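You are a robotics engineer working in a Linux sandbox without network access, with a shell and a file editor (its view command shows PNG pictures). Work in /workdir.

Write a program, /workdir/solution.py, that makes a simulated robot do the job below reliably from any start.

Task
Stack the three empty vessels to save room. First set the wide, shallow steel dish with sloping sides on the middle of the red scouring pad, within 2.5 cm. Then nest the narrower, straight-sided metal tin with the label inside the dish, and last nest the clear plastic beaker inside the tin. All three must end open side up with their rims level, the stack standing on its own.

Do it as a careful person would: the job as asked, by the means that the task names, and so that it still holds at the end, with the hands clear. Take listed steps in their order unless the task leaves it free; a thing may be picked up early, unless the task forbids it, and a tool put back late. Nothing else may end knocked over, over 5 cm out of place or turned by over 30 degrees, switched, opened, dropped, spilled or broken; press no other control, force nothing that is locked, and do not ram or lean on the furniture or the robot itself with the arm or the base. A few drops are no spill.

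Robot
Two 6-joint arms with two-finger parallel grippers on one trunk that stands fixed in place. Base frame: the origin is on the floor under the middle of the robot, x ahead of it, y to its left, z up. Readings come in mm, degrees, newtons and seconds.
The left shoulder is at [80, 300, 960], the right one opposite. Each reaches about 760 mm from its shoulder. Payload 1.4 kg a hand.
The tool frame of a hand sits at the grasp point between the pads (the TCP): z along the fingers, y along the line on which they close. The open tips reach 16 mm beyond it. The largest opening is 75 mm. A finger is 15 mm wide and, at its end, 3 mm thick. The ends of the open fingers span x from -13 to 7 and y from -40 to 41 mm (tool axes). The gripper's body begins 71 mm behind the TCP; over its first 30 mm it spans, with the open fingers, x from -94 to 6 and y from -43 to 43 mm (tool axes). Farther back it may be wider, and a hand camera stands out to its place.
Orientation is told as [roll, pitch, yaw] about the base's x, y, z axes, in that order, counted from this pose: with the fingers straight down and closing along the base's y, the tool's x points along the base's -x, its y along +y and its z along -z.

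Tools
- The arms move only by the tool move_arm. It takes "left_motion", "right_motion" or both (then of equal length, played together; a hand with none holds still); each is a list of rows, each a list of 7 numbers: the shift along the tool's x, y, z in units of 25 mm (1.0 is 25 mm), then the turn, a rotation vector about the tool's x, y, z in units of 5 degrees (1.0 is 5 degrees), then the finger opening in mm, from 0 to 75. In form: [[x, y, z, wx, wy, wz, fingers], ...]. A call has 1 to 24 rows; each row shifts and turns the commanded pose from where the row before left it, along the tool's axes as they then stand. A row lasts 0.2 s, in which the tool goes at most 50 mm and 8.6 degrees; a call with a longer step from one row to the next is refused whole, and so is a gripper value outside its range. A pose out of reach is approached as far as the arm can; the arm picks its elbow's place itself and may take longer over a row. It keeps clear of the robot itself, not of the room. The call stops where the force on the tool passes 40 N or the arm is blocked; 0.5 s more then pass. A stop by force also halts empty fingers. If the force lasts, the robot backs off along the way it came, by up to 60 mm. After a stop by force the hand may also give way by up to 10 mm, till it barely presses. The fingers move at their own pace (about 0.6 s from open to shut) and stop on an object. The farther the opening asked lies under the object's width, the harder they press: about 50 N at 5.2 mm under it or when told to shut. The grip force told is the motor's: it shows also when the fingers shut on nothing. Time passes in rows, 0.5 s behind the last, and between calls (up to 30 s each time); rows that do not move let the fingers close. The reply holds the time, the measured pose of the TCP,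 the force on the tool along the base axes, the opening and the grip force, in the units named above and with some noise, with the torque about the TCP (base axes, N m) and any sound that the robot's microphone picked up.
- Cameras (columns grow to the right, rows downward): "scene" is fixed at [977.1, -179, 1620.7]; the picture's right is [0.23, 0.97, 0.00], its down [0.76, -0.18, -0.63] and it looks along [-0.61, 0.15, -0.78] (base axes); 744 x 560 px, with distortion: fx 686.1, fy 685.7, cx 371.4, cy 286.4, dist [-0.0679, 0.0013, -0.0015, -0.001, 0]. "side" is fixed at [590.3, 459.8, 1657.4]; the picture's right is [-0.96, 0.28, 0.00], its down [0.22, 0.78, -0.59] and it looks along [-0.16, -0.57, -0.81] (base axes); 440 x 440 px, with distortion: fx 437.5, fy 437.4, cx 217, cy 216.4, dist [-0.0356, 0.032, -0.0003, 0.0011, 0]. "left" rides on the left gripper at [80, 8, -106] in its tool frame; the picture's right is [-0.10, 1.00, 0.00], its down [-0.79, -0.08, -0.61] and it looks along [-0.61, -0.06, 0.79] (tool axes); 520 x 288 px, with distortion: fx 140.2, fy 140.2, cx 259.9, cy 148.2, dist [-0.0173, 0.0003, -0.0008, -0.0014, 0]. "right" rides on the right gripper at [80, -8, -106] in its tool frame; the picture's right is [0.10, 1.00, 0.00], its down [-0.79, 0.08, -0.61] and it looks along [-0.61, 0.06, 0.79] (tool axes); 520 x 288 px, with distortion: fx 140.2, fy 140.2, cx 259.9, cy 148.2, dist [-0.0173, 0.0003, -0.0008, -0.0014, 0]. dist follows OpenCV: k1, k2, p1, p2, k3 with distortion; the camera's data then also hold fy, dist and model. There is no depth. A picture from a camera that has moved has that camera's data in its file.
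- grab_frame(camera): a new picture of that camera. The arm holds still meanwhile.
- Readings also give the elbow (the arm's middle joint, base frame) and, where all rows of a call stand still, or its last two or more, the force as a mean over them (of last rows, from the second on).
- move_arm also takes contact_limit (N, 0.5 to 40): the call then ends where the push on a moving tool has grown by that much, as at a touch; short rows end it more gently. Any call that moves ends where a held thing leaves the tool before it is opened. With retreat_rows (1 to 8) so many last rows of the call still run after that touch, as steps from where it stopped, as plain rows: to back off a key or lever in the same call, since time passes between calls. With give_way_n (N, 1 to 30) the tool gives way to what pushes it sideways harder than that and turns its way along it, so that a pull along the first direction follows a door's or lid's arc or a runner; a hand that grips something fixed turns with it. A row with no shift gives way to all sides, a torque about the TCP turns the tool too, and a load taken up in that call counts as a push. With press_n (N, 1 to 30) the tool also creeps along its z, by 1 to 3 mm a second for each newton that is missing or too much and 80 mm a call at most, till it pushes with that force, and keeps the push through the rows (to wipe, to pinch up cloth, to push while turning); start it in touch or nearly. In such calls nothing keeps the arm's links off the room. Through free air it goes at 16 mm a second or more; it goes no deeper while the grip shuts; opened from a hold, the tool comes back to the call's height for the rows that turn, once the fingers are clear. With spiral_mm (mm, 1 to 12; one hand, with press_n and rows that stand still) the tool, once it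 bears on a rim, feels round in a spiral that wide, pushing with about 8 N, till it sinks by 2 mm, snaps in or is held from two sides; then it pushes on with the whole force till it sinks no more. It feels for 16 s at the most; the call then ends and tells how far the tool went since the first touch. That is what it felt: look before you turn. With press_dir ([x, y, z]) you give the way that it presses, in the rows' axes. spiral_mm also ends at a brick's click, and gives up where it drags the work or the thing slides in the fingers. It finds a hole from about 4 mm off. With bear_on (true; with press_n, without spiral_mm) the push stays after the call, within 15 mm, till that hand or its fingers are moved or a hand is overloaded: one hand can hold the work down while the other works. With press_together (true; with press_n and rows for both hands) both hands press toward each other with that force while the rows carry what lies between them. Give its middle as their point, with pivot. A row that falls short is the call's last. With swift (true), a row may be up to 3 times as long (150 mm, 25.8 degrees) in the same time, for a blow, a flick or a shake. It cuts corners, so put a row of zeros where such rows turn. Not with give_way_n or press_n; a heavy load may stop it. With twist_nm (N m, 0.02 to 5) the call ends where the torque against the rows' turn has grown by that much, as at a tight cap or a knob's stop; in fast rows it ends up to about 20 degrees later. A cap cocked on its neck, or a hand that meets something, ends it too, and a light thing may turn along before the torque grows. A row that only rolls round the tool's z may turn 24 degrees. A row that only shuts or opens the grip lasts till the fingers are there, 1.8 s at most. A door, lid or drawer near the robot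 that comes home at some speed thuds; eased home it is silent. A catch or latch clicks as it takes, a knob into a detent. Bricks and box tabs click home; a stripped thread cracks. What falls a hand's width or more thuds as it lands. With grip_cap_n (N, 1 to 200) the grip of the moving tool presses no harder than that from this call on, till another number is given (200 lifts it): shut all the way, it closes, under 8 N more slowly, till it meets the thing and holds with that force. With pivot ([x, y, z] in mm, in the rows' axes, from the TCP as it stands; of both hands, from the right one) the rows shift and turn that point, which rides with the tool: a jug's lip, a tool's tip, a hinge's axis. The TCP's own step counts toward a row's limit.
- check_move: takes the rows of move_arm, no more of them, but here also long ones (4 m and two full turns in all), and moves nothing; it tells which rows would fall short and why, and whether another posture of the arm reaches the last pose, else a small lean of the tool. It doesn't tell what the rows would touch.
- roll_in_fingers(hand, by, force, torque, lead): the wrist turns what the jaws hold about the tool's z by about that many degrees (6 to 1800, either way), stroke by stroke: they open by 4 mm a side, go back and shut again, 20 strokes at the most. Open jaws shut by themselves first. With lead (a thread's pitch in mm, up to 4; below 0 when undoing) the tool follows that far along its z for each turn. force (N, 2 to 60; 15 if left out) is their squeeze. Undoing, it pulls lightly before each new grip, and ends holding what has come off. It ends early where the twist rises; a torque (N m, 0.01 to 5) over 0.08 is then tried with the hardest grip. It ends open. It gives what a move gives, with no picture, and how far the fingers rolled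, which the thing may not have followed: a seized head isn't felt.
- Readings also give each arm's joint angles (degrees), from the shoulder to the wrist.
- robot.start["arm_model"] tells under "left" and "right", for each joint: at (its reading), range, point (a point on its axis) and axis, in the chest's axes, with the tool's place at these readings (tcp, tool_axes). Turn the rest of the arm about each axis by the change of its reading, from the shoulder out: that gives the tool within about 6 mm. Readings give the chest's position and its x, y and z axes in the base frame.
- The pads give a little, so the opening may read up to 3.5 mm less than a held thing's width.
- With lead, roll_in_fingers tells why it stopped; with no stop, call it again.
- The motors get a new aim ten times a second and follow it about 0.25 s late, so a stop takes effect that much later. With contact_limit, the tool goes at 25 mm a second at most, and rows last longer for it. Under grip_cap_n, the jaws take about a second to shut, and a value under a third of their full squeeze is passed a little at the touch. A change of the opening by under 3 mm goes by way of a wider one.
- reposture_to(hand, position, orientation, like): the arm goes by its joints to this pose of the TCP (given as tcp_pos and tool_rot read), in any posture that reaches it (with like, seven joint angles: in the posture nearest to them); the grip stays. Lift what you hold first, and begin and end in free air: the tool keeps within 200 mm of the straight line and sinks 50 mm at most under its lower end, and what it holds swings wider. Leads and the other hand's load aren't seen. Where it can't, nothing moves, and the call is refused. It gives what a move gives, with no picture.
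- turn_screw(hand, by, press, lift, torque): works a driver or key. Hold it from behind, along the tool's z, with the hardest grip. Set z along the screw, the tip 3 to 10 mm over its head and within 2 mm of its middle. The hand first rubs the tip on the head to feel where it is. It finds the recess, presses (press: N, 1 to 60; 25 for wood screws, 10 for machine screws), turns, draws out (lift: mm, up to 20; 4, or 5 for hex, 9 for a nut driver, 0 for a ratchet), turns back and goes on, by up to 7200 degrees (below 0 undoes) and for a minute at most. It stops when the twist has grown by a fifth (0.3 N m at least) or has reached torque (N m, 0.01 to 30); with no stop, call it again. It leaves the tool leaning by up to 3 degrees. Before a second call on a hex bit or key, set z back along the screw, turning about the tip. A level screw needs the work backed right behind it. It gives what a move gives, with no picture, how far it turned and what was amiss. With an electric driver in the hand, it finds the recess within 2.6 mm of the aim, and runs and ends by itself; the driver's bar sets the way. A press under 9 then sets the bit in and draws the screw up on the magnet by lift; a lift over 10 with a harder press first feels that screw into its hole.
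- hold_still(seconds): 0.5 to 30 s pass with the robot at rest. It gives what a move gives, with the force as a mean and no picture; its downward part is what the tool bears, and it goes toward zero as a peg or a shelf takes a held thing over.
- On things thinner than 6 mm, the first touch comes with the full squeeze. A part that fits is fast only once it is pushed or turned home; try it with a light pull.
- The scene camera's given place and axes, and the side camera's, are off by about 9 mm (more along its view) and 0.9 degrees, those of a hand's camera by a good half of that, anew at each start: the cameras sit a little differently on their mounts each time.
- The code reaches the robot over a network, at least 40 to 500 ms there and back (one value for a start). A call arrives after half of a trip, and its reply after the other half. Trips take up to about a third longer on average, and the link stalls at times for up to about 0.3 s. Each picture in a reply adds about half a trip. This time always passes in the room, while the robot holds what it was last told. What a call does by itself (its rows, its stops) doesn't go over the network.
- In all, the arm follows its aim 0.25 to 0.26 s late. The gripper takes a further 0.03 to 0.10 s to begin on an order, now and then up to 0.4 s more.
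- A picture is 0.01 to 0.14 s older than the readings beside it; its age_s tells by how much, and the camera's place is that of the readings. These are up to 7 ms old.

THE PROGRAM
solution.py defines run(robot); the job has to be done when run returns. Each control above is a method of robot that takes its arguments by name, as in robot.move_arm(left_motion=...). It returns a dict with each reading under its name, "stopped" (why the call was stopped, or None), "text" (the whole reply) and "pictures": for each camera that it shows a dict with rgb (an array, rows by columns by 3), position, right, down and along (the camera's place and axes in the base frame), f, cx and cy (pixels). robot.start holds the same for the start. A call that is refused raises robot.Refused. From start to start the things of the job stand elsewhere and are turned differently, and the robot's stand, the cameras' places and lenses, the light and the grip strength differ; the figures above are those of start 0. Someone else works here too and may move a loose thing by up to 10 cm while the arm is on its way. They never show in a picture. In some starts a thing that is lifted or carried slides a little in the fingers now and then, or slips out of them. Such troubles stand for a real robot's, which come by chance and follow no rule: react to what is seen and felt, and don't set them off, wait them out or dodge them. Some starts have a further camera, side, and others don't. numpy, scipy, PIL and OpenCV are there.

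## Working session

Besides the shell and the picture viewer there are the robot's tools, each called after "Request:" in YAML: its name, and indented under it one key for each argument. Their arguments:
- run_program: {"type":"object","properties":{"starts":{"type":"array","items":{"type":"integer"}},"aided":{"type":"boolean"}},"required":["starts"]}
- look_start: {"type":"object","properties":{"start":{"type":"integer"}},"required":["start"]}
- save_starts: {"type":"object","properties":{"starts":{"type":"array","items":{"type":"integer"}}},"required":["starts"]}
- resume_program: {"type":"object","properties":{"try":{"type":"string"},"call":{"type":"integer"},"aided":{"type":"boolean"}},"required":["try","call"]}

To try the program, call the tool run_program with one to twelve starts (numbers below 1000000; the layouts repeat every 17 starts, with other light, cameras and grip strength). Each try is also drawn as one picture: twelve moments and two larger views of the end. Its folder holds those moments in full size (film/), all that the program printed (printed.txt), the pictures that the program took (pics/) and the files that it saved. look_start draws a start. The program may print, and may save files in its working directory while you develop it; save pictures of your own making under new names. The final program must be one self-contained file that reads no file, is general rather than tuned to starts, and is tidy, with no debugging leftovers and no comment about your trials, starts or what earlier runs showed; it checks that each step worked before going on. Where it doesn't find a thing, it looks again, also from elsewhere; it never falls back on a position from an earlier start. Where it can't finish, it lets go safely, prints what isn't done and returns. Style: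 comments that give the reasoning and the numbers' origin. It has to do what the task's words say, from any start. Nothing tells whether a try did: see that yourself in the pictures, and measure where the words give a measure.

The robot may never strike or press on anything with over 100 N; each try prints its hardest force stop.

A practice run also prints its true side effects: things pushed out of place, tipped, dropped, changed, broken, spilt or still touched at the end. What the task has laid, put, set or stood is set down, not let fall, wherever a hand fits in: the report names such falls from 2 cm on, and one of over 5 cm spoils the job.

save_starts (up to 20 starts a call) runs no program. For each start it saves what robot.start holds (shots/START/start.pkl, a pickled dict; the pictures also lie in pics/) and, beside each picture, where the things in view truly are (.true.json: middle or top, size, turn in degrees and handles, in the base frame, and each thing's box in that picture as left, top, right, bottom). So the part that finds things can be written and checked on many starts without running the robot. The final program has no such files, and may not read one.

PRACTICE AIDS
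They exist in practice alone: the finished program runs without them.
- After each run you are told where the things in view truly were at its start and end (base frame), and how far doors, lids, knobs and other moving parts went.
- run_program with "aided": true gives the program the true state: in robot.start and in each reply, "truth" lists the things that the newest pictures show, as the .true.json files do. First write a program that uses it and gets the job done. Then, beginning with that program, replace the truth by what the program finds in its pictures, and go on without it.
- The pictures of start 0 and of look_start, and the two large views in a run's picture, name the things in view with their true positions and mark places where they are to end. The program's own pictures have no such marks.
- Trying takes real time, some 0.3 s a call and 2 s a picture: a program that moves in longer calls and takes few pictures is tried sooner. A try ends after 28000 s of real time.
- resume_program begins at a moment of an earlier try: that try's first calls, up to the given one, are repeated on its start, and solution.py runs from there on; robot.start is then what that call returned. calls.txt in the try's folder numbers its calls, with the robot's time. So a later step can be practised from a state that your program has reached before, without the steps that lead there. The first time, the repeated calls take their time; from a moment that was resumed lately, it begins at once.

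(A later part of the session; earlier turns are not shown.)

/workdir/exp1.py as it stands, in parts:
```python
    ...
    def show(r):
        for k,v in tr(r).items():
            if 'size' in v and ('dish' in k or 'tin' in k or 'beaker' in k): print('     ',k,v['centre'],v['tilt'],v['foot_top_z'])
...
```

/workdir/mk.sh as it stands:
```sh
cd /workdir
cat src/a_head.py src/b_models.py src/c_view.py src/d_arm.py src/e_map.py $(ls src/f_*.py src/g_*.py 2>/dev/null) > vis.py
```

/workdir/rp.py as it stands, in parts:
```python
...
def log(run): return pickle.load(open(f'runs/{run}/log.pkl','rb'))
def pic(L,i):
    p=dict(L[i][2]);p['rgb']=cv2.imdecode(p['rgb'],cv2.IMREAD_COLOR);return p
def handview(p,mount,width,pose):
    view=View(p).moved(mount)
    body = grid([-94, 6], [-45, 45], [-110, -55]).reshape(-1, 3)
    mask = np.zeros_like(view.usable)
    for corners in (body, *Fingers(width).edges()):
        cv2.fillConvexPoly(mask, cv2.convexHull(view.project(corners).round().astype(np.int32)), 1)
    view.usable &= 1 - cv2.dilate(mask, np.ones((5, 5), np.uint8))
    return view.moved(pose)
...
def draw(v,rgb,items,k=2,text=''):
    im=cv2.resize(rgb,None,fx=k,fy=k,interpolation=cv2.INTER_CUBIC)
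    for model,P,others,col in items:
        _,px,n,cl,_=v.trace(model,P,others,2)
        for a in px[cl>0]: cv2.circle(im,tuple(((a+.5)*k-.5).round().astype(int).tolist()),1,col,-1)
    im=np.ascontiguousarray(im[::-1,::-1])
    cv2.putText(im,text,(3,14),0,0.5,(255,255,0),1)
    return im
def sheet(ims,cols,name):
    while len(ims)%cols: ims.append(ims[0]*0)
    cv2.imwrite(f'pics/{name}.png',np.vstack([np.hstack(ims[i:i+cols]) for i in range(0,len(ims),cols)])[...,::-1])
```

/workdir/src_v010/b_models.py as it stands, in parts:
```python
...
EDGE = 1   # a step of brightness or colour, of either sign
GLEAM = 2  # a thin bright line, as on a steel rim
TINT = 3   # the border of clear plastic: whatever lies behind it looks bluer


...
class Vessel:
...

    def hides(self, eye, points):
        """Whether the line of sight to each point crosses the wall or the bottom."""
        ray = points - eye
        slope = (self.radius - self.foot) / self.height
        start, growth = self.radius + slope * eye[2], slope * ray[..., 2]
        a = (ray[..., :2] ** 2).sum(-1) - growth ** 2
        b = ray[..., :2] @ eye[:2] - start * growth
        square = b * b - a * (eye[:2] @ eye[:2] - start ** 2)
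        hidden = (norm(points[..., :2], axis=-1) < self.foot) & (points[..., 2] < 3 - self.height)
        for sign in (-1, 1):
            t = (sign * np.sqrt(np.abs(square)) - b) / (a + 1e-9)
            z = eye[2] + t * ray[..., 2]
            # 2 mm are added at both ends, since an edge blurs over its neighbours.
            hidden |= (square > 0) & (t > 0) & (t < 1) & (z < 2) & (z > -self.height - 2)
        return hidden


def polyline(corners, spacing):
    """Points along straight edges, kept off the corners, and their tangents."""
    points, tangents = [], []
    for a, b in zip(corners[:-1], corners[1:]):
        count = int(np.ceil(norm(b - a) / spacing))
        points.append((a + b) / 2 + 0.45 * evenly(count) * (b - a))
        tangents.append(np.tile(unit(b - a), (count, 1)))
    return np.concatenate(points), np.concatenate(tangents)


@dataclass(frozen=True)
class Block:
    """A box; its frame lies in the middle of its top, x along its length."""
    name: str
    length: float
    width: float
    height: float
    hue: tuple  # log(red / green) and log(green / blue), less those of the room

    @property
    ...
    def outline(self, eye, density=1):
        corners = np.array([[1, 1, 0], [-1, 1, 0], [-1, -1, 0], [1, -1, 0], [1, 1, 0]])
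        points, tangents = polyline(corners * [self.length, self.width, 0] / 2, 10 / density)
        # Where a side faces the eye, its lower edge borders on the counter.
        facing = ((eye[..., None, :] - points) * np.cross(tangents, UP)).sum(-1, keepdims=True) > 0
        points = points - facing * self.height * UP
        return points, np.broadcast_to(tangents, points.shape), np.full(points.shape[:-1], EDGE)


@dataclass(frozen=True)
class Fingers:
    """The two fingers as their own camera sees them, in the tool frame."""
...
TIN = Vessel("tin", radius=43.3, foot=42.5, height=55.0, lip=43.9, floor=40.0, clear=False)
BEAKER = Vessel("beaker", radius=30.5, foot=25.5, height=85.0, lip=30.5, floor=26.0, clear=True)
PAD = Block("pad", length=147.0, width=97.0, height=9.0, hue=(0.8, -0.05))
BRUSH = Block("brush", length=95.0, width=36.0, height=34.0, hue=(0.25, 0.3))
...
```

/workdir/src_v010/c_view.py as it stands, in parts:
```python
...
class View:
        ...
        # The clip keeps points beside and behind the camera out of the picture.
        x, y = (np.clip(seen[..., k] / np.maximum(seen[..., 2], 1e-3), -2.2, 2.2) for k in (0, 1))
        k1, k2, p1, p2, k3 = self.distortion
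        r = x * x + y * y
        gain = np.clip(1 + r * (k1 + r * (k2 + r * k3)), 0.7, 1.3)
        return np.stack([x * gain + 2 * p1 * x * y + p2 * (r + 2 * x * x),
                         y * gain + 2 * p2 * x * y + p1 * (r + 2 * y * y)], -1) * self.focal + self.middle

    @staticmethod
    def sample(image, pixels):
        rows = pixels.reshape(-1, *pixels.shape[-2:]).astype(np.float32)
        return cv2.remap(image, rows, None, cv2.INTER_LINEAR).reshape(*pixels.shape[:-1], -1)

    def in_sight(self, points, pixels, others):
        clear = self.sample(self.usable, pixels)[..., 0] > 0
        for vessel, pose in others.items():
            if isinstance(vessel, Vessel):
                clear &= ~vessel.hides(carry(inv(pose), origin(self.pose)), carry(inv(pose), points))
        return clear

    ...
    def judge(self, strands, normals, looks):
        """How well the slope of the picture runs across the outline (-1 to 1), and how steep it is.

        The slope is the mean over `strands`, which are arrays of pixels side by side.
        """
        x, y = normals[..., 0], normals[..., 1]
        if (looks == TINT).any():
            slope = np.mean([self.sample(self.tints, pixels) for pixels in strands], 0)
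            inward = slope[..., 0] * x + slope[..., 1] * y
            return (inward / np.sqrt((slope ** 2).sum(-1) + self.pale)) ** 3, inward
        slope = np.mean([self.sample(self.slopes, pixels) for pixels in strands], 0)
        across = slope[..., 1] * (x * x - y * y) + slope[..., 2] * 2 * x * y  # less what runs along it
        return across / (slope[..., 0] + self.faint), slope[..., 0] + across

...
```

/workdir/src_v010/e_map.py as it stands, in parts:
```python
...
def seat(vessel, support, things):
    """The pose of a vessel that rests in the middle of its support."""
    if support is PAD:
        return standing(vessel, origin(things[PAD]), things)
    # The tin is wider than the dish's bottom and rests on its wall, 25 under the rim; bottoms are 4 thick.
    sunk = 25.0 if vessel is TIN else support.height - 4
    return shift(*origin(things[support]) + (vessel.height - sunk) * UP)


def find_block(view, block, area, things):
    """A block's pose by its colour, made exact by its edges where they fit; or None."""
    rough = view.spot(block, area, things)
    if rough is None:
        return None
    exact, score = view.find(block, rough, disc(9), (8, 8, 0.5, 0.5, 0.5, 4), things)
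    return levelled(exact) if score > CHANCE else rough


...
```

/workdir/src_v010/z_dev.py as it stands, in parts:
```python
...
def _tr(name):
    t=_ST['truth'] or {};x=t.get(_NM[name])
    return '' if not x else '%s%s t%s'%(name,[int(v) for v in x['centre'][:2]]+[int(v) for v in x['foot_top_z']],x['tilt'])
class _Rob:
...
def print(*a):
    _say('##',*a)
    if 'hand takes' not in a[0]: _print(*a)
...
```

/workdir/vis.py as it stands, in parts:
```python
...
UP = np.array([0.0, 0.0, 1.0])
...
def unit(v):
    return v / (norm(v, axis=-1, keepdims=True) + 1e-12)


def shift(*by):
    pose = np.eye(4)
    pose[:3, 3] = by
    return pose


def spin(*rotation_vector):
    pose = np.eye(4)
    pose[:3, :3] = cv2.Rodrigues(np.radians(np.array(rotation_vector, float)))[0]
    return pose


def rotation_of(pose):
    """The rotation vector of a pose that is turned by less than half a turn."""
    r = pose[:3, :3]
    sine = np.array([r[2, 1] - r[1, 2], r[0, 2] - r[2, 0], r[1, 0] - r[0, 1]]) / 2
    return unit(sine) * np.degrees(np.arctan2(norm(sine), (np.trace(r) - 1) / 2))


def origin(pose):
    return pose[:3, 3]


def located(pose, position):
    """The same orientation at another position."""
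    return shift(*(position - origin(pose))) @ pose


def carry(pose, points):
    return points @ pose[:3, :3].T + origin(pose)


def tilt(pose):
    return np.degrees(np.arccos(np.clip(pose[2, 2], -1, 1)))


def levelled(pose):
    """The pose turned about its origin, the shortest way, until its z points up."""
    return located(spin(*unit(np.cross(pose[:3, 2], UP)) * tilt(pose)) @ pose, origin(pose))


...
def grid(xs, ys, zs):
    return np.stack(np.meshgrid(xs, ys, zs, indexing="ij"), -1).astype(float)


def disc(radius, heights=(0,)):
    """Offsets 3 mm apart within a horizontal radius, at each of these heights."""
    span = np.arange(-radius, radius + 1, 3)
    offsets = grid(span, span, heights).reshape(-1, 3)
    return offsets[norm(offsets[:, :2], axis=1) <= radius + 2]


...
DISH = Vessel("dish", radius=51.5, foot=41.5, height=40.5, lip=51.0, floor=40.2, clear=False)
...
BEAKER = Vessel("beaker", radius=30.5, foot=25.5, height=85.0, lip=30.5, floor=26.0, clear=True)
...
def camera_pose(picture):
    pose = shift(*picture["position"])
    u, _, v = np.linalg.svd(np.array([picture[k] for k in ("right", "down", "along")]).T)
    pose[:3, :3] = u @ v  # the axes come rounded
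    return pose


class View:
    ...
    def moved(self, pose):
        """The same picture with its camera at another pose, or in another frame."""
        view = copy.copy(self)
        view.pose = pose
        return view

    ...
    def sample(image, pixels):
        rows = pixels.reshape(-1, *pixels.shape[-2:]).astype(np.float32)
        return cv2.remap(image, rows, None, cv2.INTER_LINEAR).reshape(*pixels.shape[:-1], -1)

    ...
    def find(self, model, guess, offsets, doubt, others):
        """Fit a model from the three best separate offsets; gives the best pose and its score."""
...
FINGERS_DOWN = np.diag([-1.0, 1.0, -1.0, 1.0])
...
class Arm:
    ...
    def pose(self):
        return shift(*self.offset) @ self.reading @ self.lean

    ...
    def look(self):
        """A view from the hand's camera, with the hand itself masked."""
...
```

```bash
cd /workdir; cat > t_vp.py <<'EOF'
from rp import *
import sys,glob
np.set_printoptions(suppress=True,linewidth=200,precision=1)
def rays(v,px):
    K=np.array([[v.focal[0],0,v.middle[0]],[0,v.focal[1],v.middle[1]],[0,0,1]])
    q=cv2.undistortPoints(px.reshape(-1,1,2).astype(np.float64),K,np.array(v.distortion,float)).reshape(-1,2)
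    return unit(np.c_[q,np.ones(len(q))])
def segs(v,rgb):
    g=cv2.cvtColor(rgb,cv2.COLOR_RGB2GRAY).astype(np.float32)
    g=(255*(g/max(np.percentile(g,98),1))**0.6).clip(0,255).astype(np.uint8)
    s=cv2.createLineSegmentDetector().detect(g)[0].reshape(-1,2,2)
    ln=norm(s[:,0]-s[:,1],axis=1);ok=(ln>12)&(v.sample(v.usable,s.mean(1)[None])[0,:,0]>0)
    return s[ok],ln[ok]
def plumb(v,rgb,manh=True,ret=False):
    s,ln=segs(v,rgb);n=unit(np.cross(rays(v,s[:,0]),rays(v,s[:,1])))@v.pose[:3,:3].T
    sig=np.radians(0.3+15/ln)
    axes=np.eye(3) if manh else np.eye(3)[2:]
    W=grid(np.arange(-10,10.1,1),np.arange(-10,10.1,1),np.arange(-10,10.1,1) if manh else [0]).reshape(-1,3)
    def miss(w): # n rotated by w
        R=spin(*w)[:3,:3];return (n@R.T)@axes.T
    Rs=np.array([spin(*w)[:3,:3] for w in W]) if (manh,) not in C else C[(manh,)];C[(manh,)]=Rs
    m=np.abs(np.einsum('ak,wkj,nj->wna',axes,Rs,n,optimize=True)).min(2)
    sc=(np.sqrt(ln)*np.exp(-.5*(m/(sig+.006))**2)).sum(1);w=W[sc.argmax()].copy();R=spin(*w)
    for it in range(6):
        nn=n@R[:3,:3].T;d=nn@axes.T;k=np.abs(d).argmin(1);r=d[np.arange(len(n)),k];J=np.cross(nn,axes[k])
        wt=1/sig**2/(1+(r/sig/1.5)**2)**2;H=J.T@(J*wt[:,None])+np.eye(3)/np.radians(5)**2
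        R=spin(*np.degrees(-np.linalg.solve(H,J.T@(wt*r))))@R
    sd=np.degrees(np.sqrt(np.diag(inv(H))))
    return (R,sd,s,k,np.abs(r/sig)<2) if ret else (R,sd)
C={}
if __name__=='__main__':
  for run in sys.argv[1:]:
    L=log(run);print(run)
    for e in L:
        if e[0]!='sight': continue
        _,pi,hand,name,first,vp,ap,mount,width,things,load,held,T=e
        p=pic(L,pi);given=camera_pose(p)
        st=L[0];r=st[1];roll,pitch,yaw=r[hand+'_tool_rot'];rd=shift(*r[hand+'_tcp_pos'])@spin(0,0,yaw)@spin(0,pitch,0)@spin(roll,0,0)@FINGERS_DOWN
        gm=inv(rd)@camera_pose(st[2][hand]);reading=given@inv(gm)
        v=handview(p,mount,width,reading@mount)
        out=[]
        for manh in(True,False):
            R,sd=plumb(v,p['rgb'],manh);out+=[rotation_of(R),sd]
        # lean as registered before this look, in world axes
        prev=rotation_of(located(ap,np.zeros(3))@inv(located(reading,np.zeros(3))))
        print(' ',hand[0],name,load,'prev',prev,'manh',out[0],out[1],'vert',out[2][:2],out[3][:2])
EOF
python t_vp.py 011_start58 010_start13 2>&1 | head -48
```

```text
011_start58
  r dish None prev [ 0. -0.  0.] manh [-1.1  3.6 -0.1] [0.1 0.2 0.1] vert [0.2 9.1] [0.3 0.3]
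  r dish None prev [-1.4  2.5 -0. ] manh [-1.3  3.7  0.2] [0.1 0.3 0.3] vert [-1.9  3.9] [0.3 0.5]
  r pad dish prev [-2.2  2.5 -0. ] manh [-2.5  3.2  0.1] [0.1 0.2 0.1] vert [-2.6  2.9] [0.1 0.3]
  r tin None prev [0.7 3.7 1. ] manh [ 1.7  3.5 -0.8] [0.1 0.1 0.3] vert [1.4 3.8] [0.2 0.2]
  r tin None prev [1.5 3.7 1. ] manh [ 1.7  3.8 -0.1] [0.1 0.1 0.3] vert [1.6 4. ] [0.3 0.3]
  r dish tin prev [-1.   3.9  0.9] manh [-2.   3.5 -0.3] [0.1 0.3 0.2] vert [-2.4  2.2] [0.2 0.5]
  r dish tin prev [-2.1  3.6  0.9] manh [-2.1  3.4 -0.3] [0.1 0.3 0.2] vert [-2.3  3.4] [0.2 0.5]
  l beaker None prev [-0.  0.  0.] manh [2.3 1.  0.1] [0.1 0.2 0.3] vert [2.3 1.3] [0.2 0.3]
  l beaker None prev [ 0.8 -0.9  0. ] manh [2.4 1.1 0.1] [0.1 0.2 0.3] vert [2.6 1.1] [0.2 0.3]
  l tin beaker prev [ 0.5 -0.9 -0. ] manh [ 2.2  0.4 -0.3] [0.1 0.2 0.2] vert [2.2 1. ] [0.2 0.3]
  l tin beaker prev [2.7 4.2 0.1] manh [ 2.7  0.5 -0.5] [0.1 0.2 0.3] vert [2.6 0.9] [0.2 0.2]
  l tin beaker prev [2.5 4.2 0. ] manh [ 2.7 -0.  -1.2] [0.1 0.2 0.3] vert [2.7 0.4] [0.2 0.3]
  l beaker None prev [ 0.7 -0.7  0.1] manh [2.3 1.  0.1] [0.1 0.2 0.3] vert [2.3 1.1] [0.2 0.2]
  l beaker None prev [0.5 0.8 0.1] manh [ 2.3  1.2 -0. ] [0.1 0.2 0.3] vert [2.3 1.5] [0.2 0.3]
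  l tin beaker prev [0.9 0.7 0.1] manh [2.4 0.4 0.1] [0.1 0.2 0.2] vert [2.3 0.7] [0.2 0.3]
  l tin beaker prev [-6.2 -5.6  0. ] manh [ 2.8  0.5 -0.8] [0.1 0.2 0.2] vert [2.7 0.6] [0.2 0.3]
  l beaker None prev [0.6 0.9 0. ] manh [2.2 1.1 0. ] [0.1 0.2 0.3] vert [2.3 1.2] [0.2 0.2]
  l beaker None prev [-0.5 -0.7  0. ] manh [ 2.1  1.2 -0.6] [0.1 0.2 0.3] vert [2.1 1.3] [0.2 0.2]
  l tin beaker prev [-0.3 -0.5  0. ] manh [ 2.1  0.7 -0.4] [0.1 0.2 0.2] vert [2.2 0.9] [0.2 0.3]
  l tin beaker prev [-6.4 -5.4  0. ] manh [ 2.7  0.7 -1. ] [0.1 0.2 0.2] vert [2.6 0.8] [0.2 0.2]
  l tin beaker prev [-6.4 -5.5  0. ] manh [ 2.6  0.7 -0.9] [0.1 0.2 0.2] vert [2.5 1. ] [0.2 0.2]
  l tin beaker prev [-6.  -5.5  0.1] manh [ 2.5  0.6 -0.8] [0.1 0.2 0.2] vert [2.4 0.8] [0.2 0.2]
  l tin beaker prev [-5.6 -5.6  0.1] manh [ 2.6  0.3 -1. ] [0.1 0.2 0.2] vert [2.5 0.8] [0.2 0.2]
  l tin beaker prev [-5.2 -5.6  0.1] manh [ 2.6  0.5 -0.9] [0.1 0.2 0.2] vert [2.5 0.6] [0.2 0.2]
  l tin beaker prev [-5.1 -5.7  0.1] manh [ 2.5  0.5 -0.8] [0.1 0.2 0.2] vert [2.4 0.8] [0.2 0.2]
010_start13
  r dish None prev [ 0.  0. -0.] manh [ 1.1  2.8 -2.2] [0.1 0.2 0.4] vert [0.9 3.2] [0.2 0.3]
  r dish None prev [1.2 2.3 0. ] manh [ 1.   3.  -0.9] [0.1 0.2 0.5] vert [0.9 3. ] [0.2 0.3]
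  r pad dish prev [ 0.5  2.2 -0.1] manh [ 0.2  3.1 -3. ] [0.1 0.2 0.6] vert [-0.3  2.8] [0.3 0.4]
  r pad dish prev [0.  2.9 0. ] manh [0.  3.3 2.7] [0.2 0.3 0.3] vert [-0.6  3.5] [0.3 0.4]
  r tin None prev [ 1.9  2.4 -0.4] manh [ 1.8  2.3 -1.2] [0.1 0.1 0.3] vert [1.6 2.4] [0.2 0.2]
  r tin None prev [ 1.6  2.2 -0.4] manh [ 1.9  2.2 -1. ] [0.1 0.1 0.3] vert [1.7 2.6] [0.2 0.3]
  r dish tin prev [-0.   2.7 -0.6] manh [-0.4  2.8 -1.4] [0.1 0.2 0.3] vert [-0.6  2.5] [0.2 0.4]
  r dish tin prev [-0.4  2.5 -0.6] manh [-0.5  2.9 -1.4] [0.1 0.2 0.3] vert [-0.6  2.7] [0.2 0.3]
  r dish tin prev [-0.8  3.1 -0.7] manh [-0.5  2.3 -1.2] [0.1 0.2 0.3] vert [-0.6  2.7] [0.2 0.4]
  l beaker None prev [0. 0. 0.] manh [0.6 5.2 1.7] [0.1 0.2 0.4] vert [0.7 5.3] [0.2 0.2]
  l beaker None prev [-0.2  1.3 -0. ] manh [0.4 5.1 1.5] [0.1 0.2 0.4] vert [0.3 5.3] [0.2 0.2]
  l tin beaker prev [-0.7  0.5  0. ] manh [0.8 5.4 1.2] [0.1 0.2 0.3] vert [0.9 5.6] [0.2 0.3]
  l tin beaker prev [-0.1  7.2 -0.2] manh [1.6 4.9 0.9] [0.1 0.2 0.4] vert [1.7 5.1] [0.2 0.2]
  l tin beaker prev [ 0.3  7.1 -0.1] manh [1.7 5.  1. ] [0.1 0.2 0.3] vert [1.9 5. ] [0.2 0.2]
```

```bash
cd /workdir; cat > ed.py <<'EOF'
class E:
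    def __init__(s,p): s.p='/workdir/src/'+p;s.s=open(s.p).read()
    def rep(s,a,b):
        assert s.s.count(a)==1,(s.s.count(a),a)
        s.s=s.s.replace(a,b);return s
    def cut(s,a,b,new):
        i=s.s.index(a);j=s.s.index(b,i) if b else len(s.s);s.s=s.s[:i]+new+s.s[j:];return s
    def save(s): open(s.p,'w').write(s.s)
EOF
python - <<'EOF'
from ed import E
e=E('b_models.py')
e.rep('''TINT = 3   # the border of clear plastic: whatever lies behind it looks bluer
''','''BLUER = 3  # the border of clear plastic: whatever lies behind it looks bluer
REDDER = 4  # the border of the pad
''')
e.s=e.s.replace('TINT','BLUER')
e.rep('''        hidden = (norm(points[..., :2], axis=-1) < self.foot) & (points[..., 2] < 3 - self.height)
''','''        t = (1 - self.height - eye[2]) / (ray[..., 2] + 1e-9)
        hidden = (t > 0) & (t < 1) & (norm(eye[:2] + t[..., None] * ray[..., :2], axis=-1) < self.foot)
''')
e.rep('''        return points, np.broadcast_to(tangents, points.shape), np.full(points.shape[:-1], EDGE)


@dataclass(frozen=True)
class Fingers''','''        return points, np.broadcast_to(tangents, points.shape), np.full(points.shape[:-1], REDDER)


@dataclass(frozen=True)
class Fingers''')
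e.save()
e=E('c_view.py')
e.rep('''        if (looks == TINT).any():
            slope = np.mean([self.sample(self.tints, pixels) for pixels in strands], 0)
            inward = slope[..., 0] * x + slope[..., 1] * y
            return (inward / np.sqrt((slope ** 2).sum(-1) + self.pale)) ** 3, inward
''','''        if looks.max() in (BLUER, REDDER):
            # The pad's border is some 0.2 a pixel steep, and its speckles up to a fifth of that.
            sign, floor = (1, self.pale) if looks.max() == BLUER else (-1, 0.04 ** 2)
            slope = sign * np.mean([self.sample(self.tints, pixels) for pixels in strands], 0)
            inward = slope[..., 0] * x + slope[..., 1] * y
            return (inward / np.sqrt((slope ** 2).sum(-1) + floor)) ** 3, inward
''')
e.rep('''    @staticmethod
    def sample(''','''    def rays(self, pixels):
        """The directions in which these pixels look."""
        flat = cv2.undistortPoints(((pixels - self.middle) / self.focal)[:, None], np.eye(3), np.array(self.distortion))
        return np.c_[flat[:, 0], np.ones(len(pixels))] @ self.pose[:3, :3].T

    def plumb(self):
        """The camera's pose set right by the room's straight edges, or None if too few show.

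        Most of them run along one of the room's three axes, and that axis lies
        in the plane which the edge spans with the camera.
        """
        grey = cv2.normalize(self.brightness, None, 0, 255, cv2.NORM_MINMAX, cv2.CV_8U)
        lines = cv2.createLineSegmentDetector().detect(grey)[0]
        ends = np.empty((0, 2, 2)) if lines is None else lines.reshape(-1, 2, 2).astype(float)
        lengths = norm(ends[:, 0] - ends[:, 1], axis=1)
        if (lengths > 12).sum() < 10:
            return None
        keep = (lengths > 12) & (self.sample(self.usable, ends.mean(1))[:, 0] > 0)
        planes = unit(np.cross(self.rays(ends[keep, 0]), self.rays(ends[keep, 1])))
        noise = np.radians(0.3 + 15 / lengths[keep])  # an end lies about a quarter of a pixel off
        span = np.arange(-9, 9.1, 1.5)
        turns = np.array([spin(*turn) for turn in grid(span, span, span).reshape(-1, 3)])
        misses = np.abs(turns[:, :3, :3] @ planes.T).min(1)
        turn = turns[(np.exp(-0.5 * (misses / (noise + 0.008)) ** 2) / noise).sum(1).argmax()]
        for _ in range(6):
            turned = carry(turn, planes)
            axes = np.eye(3)[np.abs(turned).argmin(1)]
            miss, effect = (turned * axes).sum(1) / noise, np.cross(turned, axes) / noise[:, None]
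            weighted = effect.T / (1 + (miss / 1.5) ** 2) ** 2
            doubt = inv(weighted @ effect + np.eye(3) / np.radians(5) ** 2)
            turn = spin(*np.degrees(-doubt @ weighted @ miss)) @ turn
        self.dbg = np.degrees(np.sqrt(doubt[0, 0] + doubt[1, 1])), (np.abs(miss) < 2).sum(), len(miss), rotation_of(turn)
        if np.degrees(np.sqrt(doubt[0, 0] + doubt[1, 1])) > 0.7:
            return None
        # The robot need not stand square to the room, so only the tilt is taken.
        return located(inv(levelled(turn)) @ turn @ self.pose, origin(self.pose))

    @staticmethod
    def sample(''')
e.save()
EOF
sh mk.sh; cat > t_vp.py <<'EOF'
from rp import *
import sys,glob,time,pickle
from multiprocessing import Pool
np.set_printoptions(suppress=True,linewidth=200,precision=1)
def reading_of(L,hand,p):
    st=L[0];r=st[1];roll,pitch,yaw=r[hand+'_tool_rot'];rd=shift(*r[hand+'_tcp_pos'])@spin(0,0,yaw)@spin(0,pitch,0)@spin(roll,0,0)@FINGERS_DOWN
    gm=inv(rd)@camera_pose(st[2][hand]);return camera_pose(p)@inv(gm),gm
def one(run):
    L=log(run);out=[];w={'left':75,'right':75}
    for i,e in enumerate(L):
        if e[0]=='move': w={h:e[2][h+'_gripper_width'] for h in w}
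        if e[0]!='pic' or e[1] not in w: continue
        hand=e[1];p=pic(L,i);reading,gm=reading_of(L,hand,p)
        v=handview(p,gm,w[hand],reading@gm);t=time.time();v.dbg=(9,0,0,np.zeros(3));P=v.plumb();t=time.time()-t
        turn=spin(*v.dbg[3]);hd=np.degrees(np.arctan2(reading[1,3]-(300 if hand=='left' else -300),reading[0,3]-80))
        out.append((run,i,hand,tilt(reading@FINGERS_DOWN),(spin(0,0,-hd)[:3,:3]@v.dbg[3]),v.dbg[:3],t))
        if len(out)>45: break
    return out
if __name__=='__main__':
    runs=[d[5:] for d in sorted(glob.glob('runs/009_*')+glob.glob('runs/01*'))]
    R=Pool(2).map(one,runs);pickle.dump(R,open('vp.pkl','wb'))
    dev={True:[],False:[]}
    for o in R:
        for h in('left','right'):
            a=[x for x in o if x[2]==h];b=[x for x in a if x[3]>28]
            if len(b)<3: continue
            med=np.median([x[4] for x in b],0)
            for x in a:
                d=x[4]-med;dev[x[3]>28].append((norm(d[:2]),x[5][0],x[5][1],abs(x[4][2])))
                if norm(d[:2])>2.2 and x[3]>28: print(x[:3],'pitch %.0f'%x[3],x[4],'med',med,'sd %.2f in %d/%d'%x[5])
    for k,v in dev.items(): print(k,len(v),np.percentile(v,[0,10,50,90,99,100],axis=0).T.round(2).tolist())
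    print(np.mean([x[6] for o in R for x in o]))
EOF
OMP_NUM_THREADS=1 python t_vp.py
```

```text
('011_start38', 166, 'right') pitch 39 [-2.1 -5.7  2.1] med [-2.1 -2.8  1.8] sd 0.30 in 53/122
True 574 [[0.0, 0.09, 0.31, 0.77, 1.38, 2.94], [0.17, 0.21, 0.26, 0.3, 0.34, 0.36], [38.0, 53.0, 72.0, 91.0, 108.0, 130.0], [0.0, 0.16, 0.84, 1.89, 3.24, 7.77]]
False 105 [[0.06, 0.35, 0.97, 1.86, 2.65, 2.68], [0.24, 0.25, 0.27, 0.33, 0.41, 0.42], [51.0, 60.8, 82.0, 95.6, 113.92, 118.0], [0.06, 0.52, 1.74, 2.4, 4.94, 5.06]]
0.05558316888480351
```

```bash
cd /workdir; cat > t_rel.py <<'EOF'
# relative position load-support by sight (with plumb) against the truth
from t_vp import *
import dataclasses,vis
def rim(T,name):
    x=T[NM[name]];m=M[name];t=np.radians(x['tilt'])
    return np.array([*x['centre'][:2],x['foot_top_z'][1]-(0 if name=='pad' else m.radius*np.sin(t))]),x['tilt']
def events(run):
    L=log(run);n={}
    for e in L:
        if e[0]!='sight': continue
        _,pi,hand,name,first,vp,ap,mount,width,things,load,held,T=e
        n[name,load]=n.get((name,load),0)+1
        if n[name,load]>4: continue
        p=pic(L,pi);reading,gm=reading_of(L,hand,p)
        v=handview(p,mount,width,located(reading,origin(ap))@mount);P=v.plumb()
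        ap=located(P@inv(mount),origin(ap));v=v.moved(ap@mount)
        yield run,pi,name,load,first,v,ap,held,things,T,p['rgb']
def one(a):
    run,names,variants=a;out=[]
    for run,pi,name,load,first,v,ap,held,things,T,rgb in events(run):
        if name not in names or not load: continue
        (a,ta),(b,tb)=rim(T,load),rim(T,name)
        if ta>4 or tb>4: continue
        others={M[k]:x for k,x in things.items() if k not in(name,load)};l=others[M[load]]=ap@held
        r=[]
        for var in variants:
            model=dataclasses.replace(M[name],**var.get('m',{}));d=var['d']
            o=dict(others)
            if var.get('comp'): model=var['comp']();o.pop(DISH)
            P,sc=v.find(model,things[name],disc(36,range(-24,25,8)),(10,10,10,d,d,d if name!='pad' else 2),o)
            err=(origin(l)-origin(P))-(a-b);f=unit(v.pose[:3,2]*[1,1,0])
            r.append((err@f,err@np.cross(UP,f),err[2],sc,tilt(P)))
        out.append((run,pi,name,norm((a-b)[:2])>40,r))
    return out
def report(names,variants,runs=None,lim=12):
    runs=runs or [d[5:] for d in sorted(glob.glob('runs/009_*')+glob.glob('runs/01*'))]
    R=sum(Pool(2).map(one,[(r,names,variants) for r in runs]),[])
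    for name in names:
        for far in(True,False):
            rows=[x for x in R if x[2]==name and x[3]==far]
            if not rows: continue
            a=np.array([x[4] for x in rows])
            for k,var in enumerate(variants):
                e=a[:,k];print(name,'far ' if far else 'near',len(e),{q:w for q,w in var.items() if q!='comp'},'C' if 'comp' in var else '','med',np.median(e[:,:3],0),'|e|50/90/max',np.percentile(norm(e[:,:3],axis=1),[50,90,100]),'score',np.percentile(e[:,3]*100,[0,10,50]),'tilt',np.percentile(e[:,4],[50,90]))
            print('   bad',[(x[0][2:],x[1]) for x in rows if norm(x[4][0][:3])>lim][:8])
if __name__=='__main__':
    report(['pad'],[{'d':.3},{'d':.3,'m':dict(length=150,width=100)},{'d':.3,'m':dict(length=149,width=99,height=8)}])
    report(['dish','tin'],[{'d':.3},{'d':.1},{'d':1},{'d':3}])
EOF
OMP_NUM_THREADS=1 python t_rel.py
```

```text
pad far  20 {'d': 0.3}  med [-3.5 -1.   0.7] |e|50/90/max [ 3.9  7.1 23.7] score [50.1 70.6 83.4] tilt [0.1 0.1]
pad far  20 {'d': 0.3, 'm': {'length': 150, 'width': 100}}  med [-7.8 -1.5  2.9] |e|50/90/max [ 8.8 10.6 26.1] score [49.7 70.6 83.5] tilt [0.1 0.1]
pad far  20 {'d': 0.3, 'm': {'length': 149, 'width': 99, 'height': 8}}  med [-4.2 -0.9  1.2] |e|50/90/max [ 5.   7.7 23.7] score [49.4 70.5 83.2] tilt [0.  0.1]
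   bad [('1_start37', 187)]
pad near 36 {'d': 0.3}  med [-1.6 -0.1 -0.4] |e|50/90/max [ 2.2  5.2 32.1] score [55.7 64.  81.3] tilt [0.  0.1]
pad near 36 {'d': 0.3, 'm': {'length': 150, 'width': 100}}  med [-4.7  0.7  1.4] |e|50/90/max [ 5.7  8.7 41.3] score [55.1 62.  81.1] tilt [0.1 0.1]
pad near 36 {'d': 0.3, 'm': {'length': 149, 'width': 99, 'height': 8}}  med [-2.7  0.3  0.6] |e|50/90/max [ 3.2  5.9 14.4] score [55.7 63.1 82.5] tilt [0.  0.1]
   bad [('9_start10', 26), ('9_start9', 30)]
dish near 52 {'d': 0.3}  med [ 0.7 -0.3 -0.4] |e|50/90/max [1.6 2.9 6.8] score [53.7 66.4 75.4] tilt [0.1 0.2]
dish near 52 {'d': 0.1}  med [ 0.6 -0.3 -0.4] |e|50/90/max [1.6 3.  6.7] score [52.  65.7 75. ] tilt [0. 0.]
dish near 52 {'d': 1}  med [ 0.8 -0.3 -0.5] |e|50/90/max [1.6 3.  7. ] score [63.1 67.2 75.5] tilt [0.2 0.4]
dish near 52 {'d': 3}  med [ 0.8 -0.3 -0.5] |e|50/90/max [1.6 2.9 7. ] score [63.2 67.3 75.5] tilt [0.3 0.5]
   bad []
tin far  10 {'d': 0.3}  med [ 0.1  0.5 -0.2] |e|50/90/max [ 5.1 19.6 28.3] score [47.6 48.9 54.4] tilt [0.1 0.2]
tin far  10 {'d': 0.1}  med [-0.2  0.6 -0.1] |e|50/90/max [ 4.  19.9 28.3] score [47.  48.8 54.1] tilt [0. 0.]
tin far  10 {'d': 1}  med [-1.2  0.3 -0. ] |e|50/90/max [ 5.8 14.5 16.8] score [52.2 52.5 56.9] tilt [0.7 1.1]
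tin far  10 {'d': 3}  med [-0.2  1.7 -0.4] |e|50/90/max [ 4.7 15.4 17.7] score [53.4 54.7 57.5] tilt [1.1 2.4]
   bad [('0_start13', 101), ('1_start41', 96)]
tin near 31 {'d': 0.3}  med [-0.2  0.3 -1.5] |e|50/90/max [ 4.9  7.9 36.5] score [20.6 23.1 30.8] tilt [0.  0.1]
tin near 31 {'d': 0.1}  med [-0.2  0.2 -1.6] |e|50/90/max [ 5.   7.9 36.5] score [20.9 23.3 30.2] tilt [0. 0.]
tin near 31 {'d': 1}  med [-0.7  0.1 -1.4] |e|50/90/max [ 3.6  8.8 42.5] score [20.8 23.7 30.7] tilt [0.4 1. ]
tin near 31 {'d': 3}  med [-1.1  0.1 -1.2] |e|50/90/max [ 3.6  8.7 42.3] score [24.1 26.6 34.4] tilt [1.7 3.2]
   bad [('9_start1', 149), ('9_start13', 233)]
```

```bash
cd /workdir; python - <<'EOF'
from ed import E
e=E('b_models.py')
e.cut('''    def hides(self, eye, points):''','''def polyline''','''    def hides(self, eye, points):
        """Whether the line of sight to each point crosses the wall or the bottom."""
        eye = eye[..., None, :]
        ray = points - eye
        slope = (self.radius - self.foot) / self.height
        start, growth = self.radius + slope * eye[..., 2], slope * ray[..., 2]
        a = (ray[..., :2] ** 2).sum(-1) - growth ** 2
        b = (ray * eye)[..., :2].sum(-1) - start * growth
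        square = b * b - a * ((eye[..., :2] ** 2).sum(-1) - start ** 2)
        t = (1 - self.height - eye[..., 2]) / (ray[..., 2] + 1e-9)
        hidden = (t > 0) & (t < 1) & (norm((eye + t[..., None] * ray)[..., :2], axis=-1) < self.foot)
        for sign in (-1, 1):
            t = (sign * np.sqrt(np.abs(square)) - b) / (a + 1e-9)
            z = eye[..., 2] + t * ray[..., 2]
            # 2 mm are added at both ends, since an edge blurs over its neighbours.
            hidden |= (square > 0) & (t > 0) & (t < 1) & (z < 2) & (z > -self.height - 2)
        return hidden


@dataclass(frozen=True)
class Nest:
    """A vessel together with the one that it stands in; the frame is the inner one's."""
    inner: Vessel
    outer: Vessel
    rise: float  # of the inner rim above the outer one

    def outline(self, eye, density=1):
        up = self.rise * UP
        points, tangents, looks = self.inner.outline(eye, density)
        inner = points, tangents, looks * ~self.outer.hides(eye + up, points + up)
        points, tangents, looks = self.outer.outline(eye + up, density)
        outer = points - up, tangents, looks * ~self.inner.hides(eye, points - up)
        return [np.concatenate(pair, axis) for *pair, axis in zip(inner, outer, (-2, -2, -1))]


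''')
e.save()
EOF
sh mk.sh; cat > t_rel2.py <<'EOF'
from t_rel import *
def c30(): return Nest(TIN,DISH,30.)
def c31(): return Nest(TIN,DISH,31.5)
if __name__=='__main__':
    report(['tin'],[{'d':.3,'comp':c30},{'d':.3,'comp':c31},{'d':1,'comp':c30},{'d':3,'comp':c30}],lim=8)
    report(['pad'],[{'d':.3,'m':dict(length=146,width=96)},{'d':.3,'m':dict(length=147,width=97,height=8)}])
EOF
OMP_NUM_THREADS=1 python t_rel2.py
```

```text
tin far  10 {'d': 0.3} C med [ 3.2 -1.5 -2.5] |e|50/90/max [4.9 7.4 9. ] score [56.3 58.6 64.3] tilt [0.1 0.2]
tin far  10 {'d': 0.3} C med [ 1.1 -0.1 -1.5] |e|50/90/max [2.5 5.3 7.5] score [54.8 55.6 60.6] tilt [0.1 0.2]
tin far  10 {'d': 1} C med [ 3.2 -1.2 -2.3] |e|50/90/max [4.9 7.1 8.9] score [56.7 59.4 65.8] tilt [0.5 0.7]
tin far  10 {'d': 3} C med [ 3.  -1.2 -2.4] |e|50/90/max [4.8 7.1 8.9] score [56.5 60.1 65.9] tilt [0.7 1.2]
   bad [('0_start13', 101)]
tin near 31 {'d': 0.3} C med [ 0.   0.2 -1.7] |e|50/90/max [ 4.2  9.3 32.7] score [13.7 15.6 20. ] tilt [0.  0.1]
tin near 31 {'d': 0.3} C med [-0.3  0.5 -2.3] |e|50/90/max [ 5.3 34.2 43.2] score [13.3 15.6 20.4] tilt [0.  0.1]
tin near 31 {'d': 1} C med [-0.8  0.  -1.4] |e|50/90/max [ 3.3  9.4 32.7] score [13.7 15.6 20.6] tilt [0.5 0.9]
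tin near 31 {'d': 3} C med [-1.   0.3 -2.1] |e|50/90/max [ 4.4 27.1 38.3] score [14.9 17.2 25. ] tilt [1.7 3.4]
   bad [('9_start1', 112), ('9_start10', 122), ('9_start13', 233), ('9_start15', 136)]
pad far  20 {'d': 0.3, 'm': {'length': 146, 'width': 96}}  med [-2.  -0.5 -0.1] |e|50/90/max [ 2.8  6.3 23.7] score [51.5 70.3 83.5] tilt [0.1 0.1]
pad far  20 {'d': 0.3, 'm': {'length': 147, 'width': 97, 'height': 8}}  med [-1.3 -0.4 -0.2] |e|50/90/max [ 2.2  5.6 21.4] score [50.1 70.5 83.8] tilt [0.  0.1]
   bad [('1_start37', 187)]
pad near 36 {'d': 0.3, 'm': {'length': 146, 'width': 96}}  med [-0.4 -0.2 -0.8] |e|50/90/max [ 1.8 12.2 41.7] score [47.6 57.7 82.2] tilt [0.  0.1]
pad near 36 {'d': 0.3, 'm': {'length': 147, 'width': 97, 'height': 8}}  med [-0.6  0.  -0.4] |e|50/90/max [ 1.5  3.9 39.3] score [50.8 62.8 81.9] tilt [0.  0.1]
   bad [('9_start10', 26), ('9_start15', 53), ('0_start7', 31), ('0_start7', 41)]
```

```bash
cd /workdir; cat > t_rel3.py <<'EOF'
from t_rel import *
def one3(run):
    out=[];rng=np.random.default_rng(1);ims=[]
    for run,pi,name,load,first,v,ap,held,things,T,rgb in events(run):
        if name!='tin' or not load: continue
        (a,ta),(b,tb)=rim(T,load),rim(T,name)
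        if ta>4 or tb>4 or norm((a-b)[:2])>40: continue
        l=ap@held;r=[]
        off=rng.normal(0,[4,4,2])
        guess=shift(*(origin(l)-(a-b)+off))
        dish=shift(0,0,-31)@guess
        for model,o in((TIN,{DISH:dish,BEAKER:l}),(TIN,{DISH:dish}),(Nest(TIN,DISH,31.),{BEAKER:l}),(Nest(TIN,DISH,31.),{})):
          for dz in(3,1):
            P,sc=v.find(model,guess,disc(9),(3,3,dz,.5,.5,.5),o)
            err=(origin(l)-origin(P))-(a-b);f=unit(v.pose[:3,2]*[1,1,0])
            r.append((err@f,err@np.cross(UP,f),err[2],sc))
        far=max(v.find(Nest(TIN,DISH,31.),shift(*d)@guess,disc(9),(3,3,3,.5,.5,.5),{})[1] for d in[(25,0,0),(0,-25,0)])
        out.append((r,far,draw(v,rgb,[(model,P,{},(0,255,0)),(BEAKER,l,{},(0,160,255))],2,'')[130:,270:770].copy()))
    return out
if __name__=='__main__':
    runs=[d[5:] for d in sorted(glob.glob('runs/009_*')+glob.glob('runs/01*'))]
    R=sum(Pool(2).map(one3,runs),[]);a=np.array([x[0] for x in R])
    for k in range(a.shape[1]):
        e=a[:,k];print(['tin hidden','tin clear','nest hidden','nest clear'][k//2],k%2,'med',np.median(e[:,:3],0),'|xy|',np.percentile(norm(e[:,:2],axis=1),[50,90,100]),'z',np.percentile(abs(e[:,2]),[50,90,100]),'score',np.percentile(e[:,3]*100,[0,10,50]))
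    print('wrong place',np.percentile([x[1]*100 for x in R],[50,90,100]))
    sheet([x[2] for x in R[::4]][:8],4,'b1')
EOF
OMP_NUM_THREADS=1 python t_rel3.py
```

```text
tin hidden 0 med [-0.6  0.5 -1.8] |xy| [3.8 5.7 9.1] z [1.8 4.  5.6] score [20.  21.2 30.7]
tin hidden 1 med [-1.1  0.2 -0.8] |xy| [2.6 4.6 9.3] z [0.8 1.3 2.4] score [20.1 20.6 28.2]
tin clear 0 med [-0.2  0.  -1.6] |xy| [2.  6.1 8.5] z [1.6 3.4 6. ] score [30.1 31.2 41.5]
tin clear 1 med [-0.4  0.1 -0.9] |xy| [2.2 5.2 7.2] z [0.9 1.8 3. ] score [29.6 32.5 40.8]
nest hidden 0 med [-0.5  0.4 -1.5] |xy| [3.9 5.6 9.1] z [1.5 4.  4.9] score [12.9 13.7 20.1]
nest hidden 1 med [-0.9  0.1 -0.8] |xy| [2.7 4.6 9.3] z [0.8 1.3 2.4] score [13.  13.3 18.5]
nest clear 0 med [-0.1  0.  -1.6] |xy| [2.  5.5 8.5] z [1.6 3.6 6.1] score [19.4 21.6 27.6]
nest clear 1 med [-0.2  0.1 -1. ] |xy| [2.2 5.2 7.3] z [1.  2.5 3. ] score [19.1 20.9 27.6]
wrong place [17.2 27.1 32.8]
```

View /workdir/pics/b1.png

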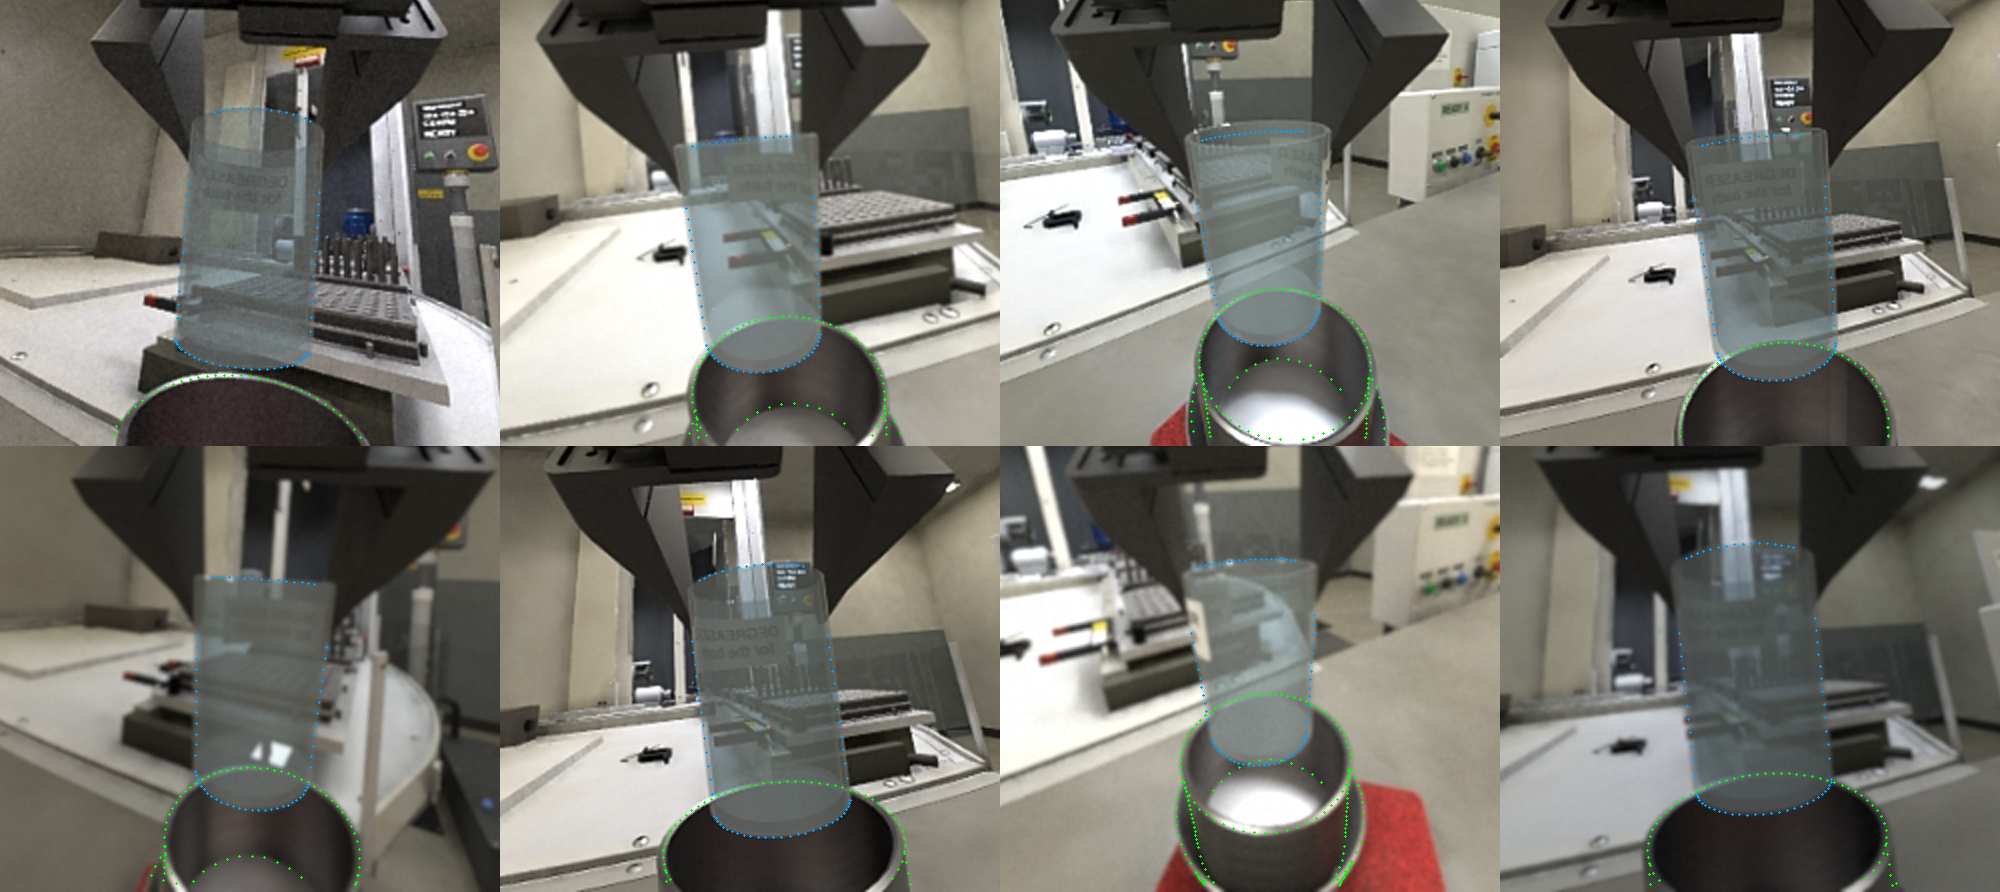

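```bash
cd /workdir; python - <<'EOF'
from ed import E
e=E('b_models.py')
e.rep('''PAD = Block("pad", length=147.0, width=97.0, height=9.0, hue=(0.8, -0.05))''','''# The tin is wider than the dish's bottom and rests on its sloping wall.
NEST = Nest(TIN, DISH, rise=31.0)
# The pad measures 150 x 100 x 9, but its rounded edges make its silhouette that of a smaller box.
PAD = Block("pad", length=147.0, width=97.0, height=8.0, hue=(0.8, -0.05))''')
e.save()
e=E('c_view.py')
e.rep("if isinstance(vessel, Vessel):","if isinstance(vessel, Vessel) and not vessel.clear:")
e.save()
e=E('e_map.py')
e.cut('''    # The tin is wider than the dish's bottom''','''def find_block''','''    rise = NEST.rise if vessel is TIN else vessel.height - support.height + 4  # the tin's bottom is 4 thick
    return shift(*origin(things[support]) + rise * UP)


''')
e.save()
EOF
sh mk.sh; cat > t_off.py <<'EOF'
from t_rel import *
def one4(run):
    L=log(run);out=[];last={}
    for run,pi,name,load,first,v,ap,held,things,T,rgb in events(run):
        hand=L[pi][1];reading,_=reading_of(L,hand,pic(L,pi))
        known=shift(*rim(T,name)[0])@located(things[name],np.zeros(3))
        if rim(T,name)[1]>4: continue
        dm=origin(things[name])-origin(known)
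        if norm(dm)>40: continue
        others={M[k]:x for k,x in things.items() if k not in(name,load)};model=M[name]
        if load: others[M[load]]=ap@held
        if load=='beaker' and first: model=NEST;others.pop(DISH)
        elif load=='beaker' or (load=='dish' and not first): continue
        P,sc=v.find(model,things[name],disc(42,range(-24,25,8)),(10,10,10,1,1,3),others)
        off=origin(ap)-origin(reading)+origin(things[name])-origin(P)
        k='new' if hand not in last else 'far' if first else 'near'
        out.append((k,name+('L' if load else ''),off-last.get(hand,0),sc,tilt(P),run,pi));last[hand]=off
    return out
if __name__=='__main__':
    runs=[d[5:] for d in sorted(glob.glob('runs/009_*')+glob.glob('runs/01*'))]
    R=sum(Pool(2).map(one4,runs),[])
    for k in sorted({x[:2] for x in R}):
        a=[x for x in R if x[:2]==k];d=np.array([x[2] for x in a])
        print(k,len(a),'horiz',np.percentile(norm(d[:,:2],axis=1),[50,90,100]),'z',np.percentile(abs(d[:,2]),[50,90,100]),'score',np.percentile([100*x[3] for x in a],[0,10,50]),'tilt',np.percentile([x[4] for x in a],[50,100]),[(x[5][2:],x[6]) for x in a if k[0]!='new' and norm(x[2])>(22 if k[0]=='far' else 10)])
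EOF
OMP_NUM_THREADS=1 python t_off.py
```

```text
('far', 'beaker') 17 horiz [ 5.5 10.9 12.6] z [1.8 4.7 5.6] score [48.2 57.8 68.8] tilt [0.2 0.6] []
('far', 'dish') 8 horiz [ 5.5 13.9 23. ] z [ 1.9  5.9 14.2] score [40.3 45.8 51.3] tilt [0.4 0.8] [('1_start44', 39)]
('far', 'dishL') 23 horiz [ 9.6 16.2 29.9] z [1.6 5.3 6.9] score [63.2 67.4 76.1] tilt [0.2 1. ] [('9_start13', 95)]
('far', 'padL') 34 horiz [ 4.7 15.1 21.5] z [1.5 3.9 9.9] score [51.3 68.4 85.6] tilt [0.3 1.3] []
('far', 'tin') 21 horiz [ 8.4 15.2 48. ] z [1.2 3.2 7.8] score [45.9 70.9 74.5] tilt [0.2 5.4] [('9_start13', 83), ('1_start44', 72)]
('far', 'tinL') 27 horiz [ 6.7 15.9 44.7] z [ 1.5  8.  47.3] score [17.4 20.7 31.7] tilt [0.4 0.8] [('9_start13', 233), ('0_start7', 112)]
('near', 'beaker') 24 horiz [ 3.   6.3 44.9] z [ 1.4  3.2 23.3] score [38.4 42.6 55.2] tilt [0.2 0.9] [('9_start13', 222)]
('near', 'dish') 28 horiz [2.  4.2 5.4] z [1.  2.3 3.2] score [47.2 51.1 58.7] tilt [0.4 1.2] []
('near', 'dishL') 34 horiz [0.9 2.6 3.7] z [0.5 1.  1.7] score [65.9 67.8 75.1] tilt [0.2 1.4] []
('near', 'tin') 24 horiz [2.1 4.3 8.5] z [0.3 1.  2.6] score [36.9 58.4 65.3] tilt [0.3 5.5] []
('new', 'beaker') 8 horiz [17.9 22.1 22.7] z [ 3.2 12.  22.2] score [47.3 50.9 60.7] tilt [0.2 0.6] []
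('new', 'dish') 23 horiz [12.3 24.5 28.7] z [ 7.  13.4 25. ] score [41.8 44.8 49.9] tilt [0.3 1. ] []
('new', 'tin') 4 horiz [13.5 18.8 21. ] z [ 0.9 12.9 17.7] score [57.9 58.4 64.2] tilt [0.4 0.9] []
```

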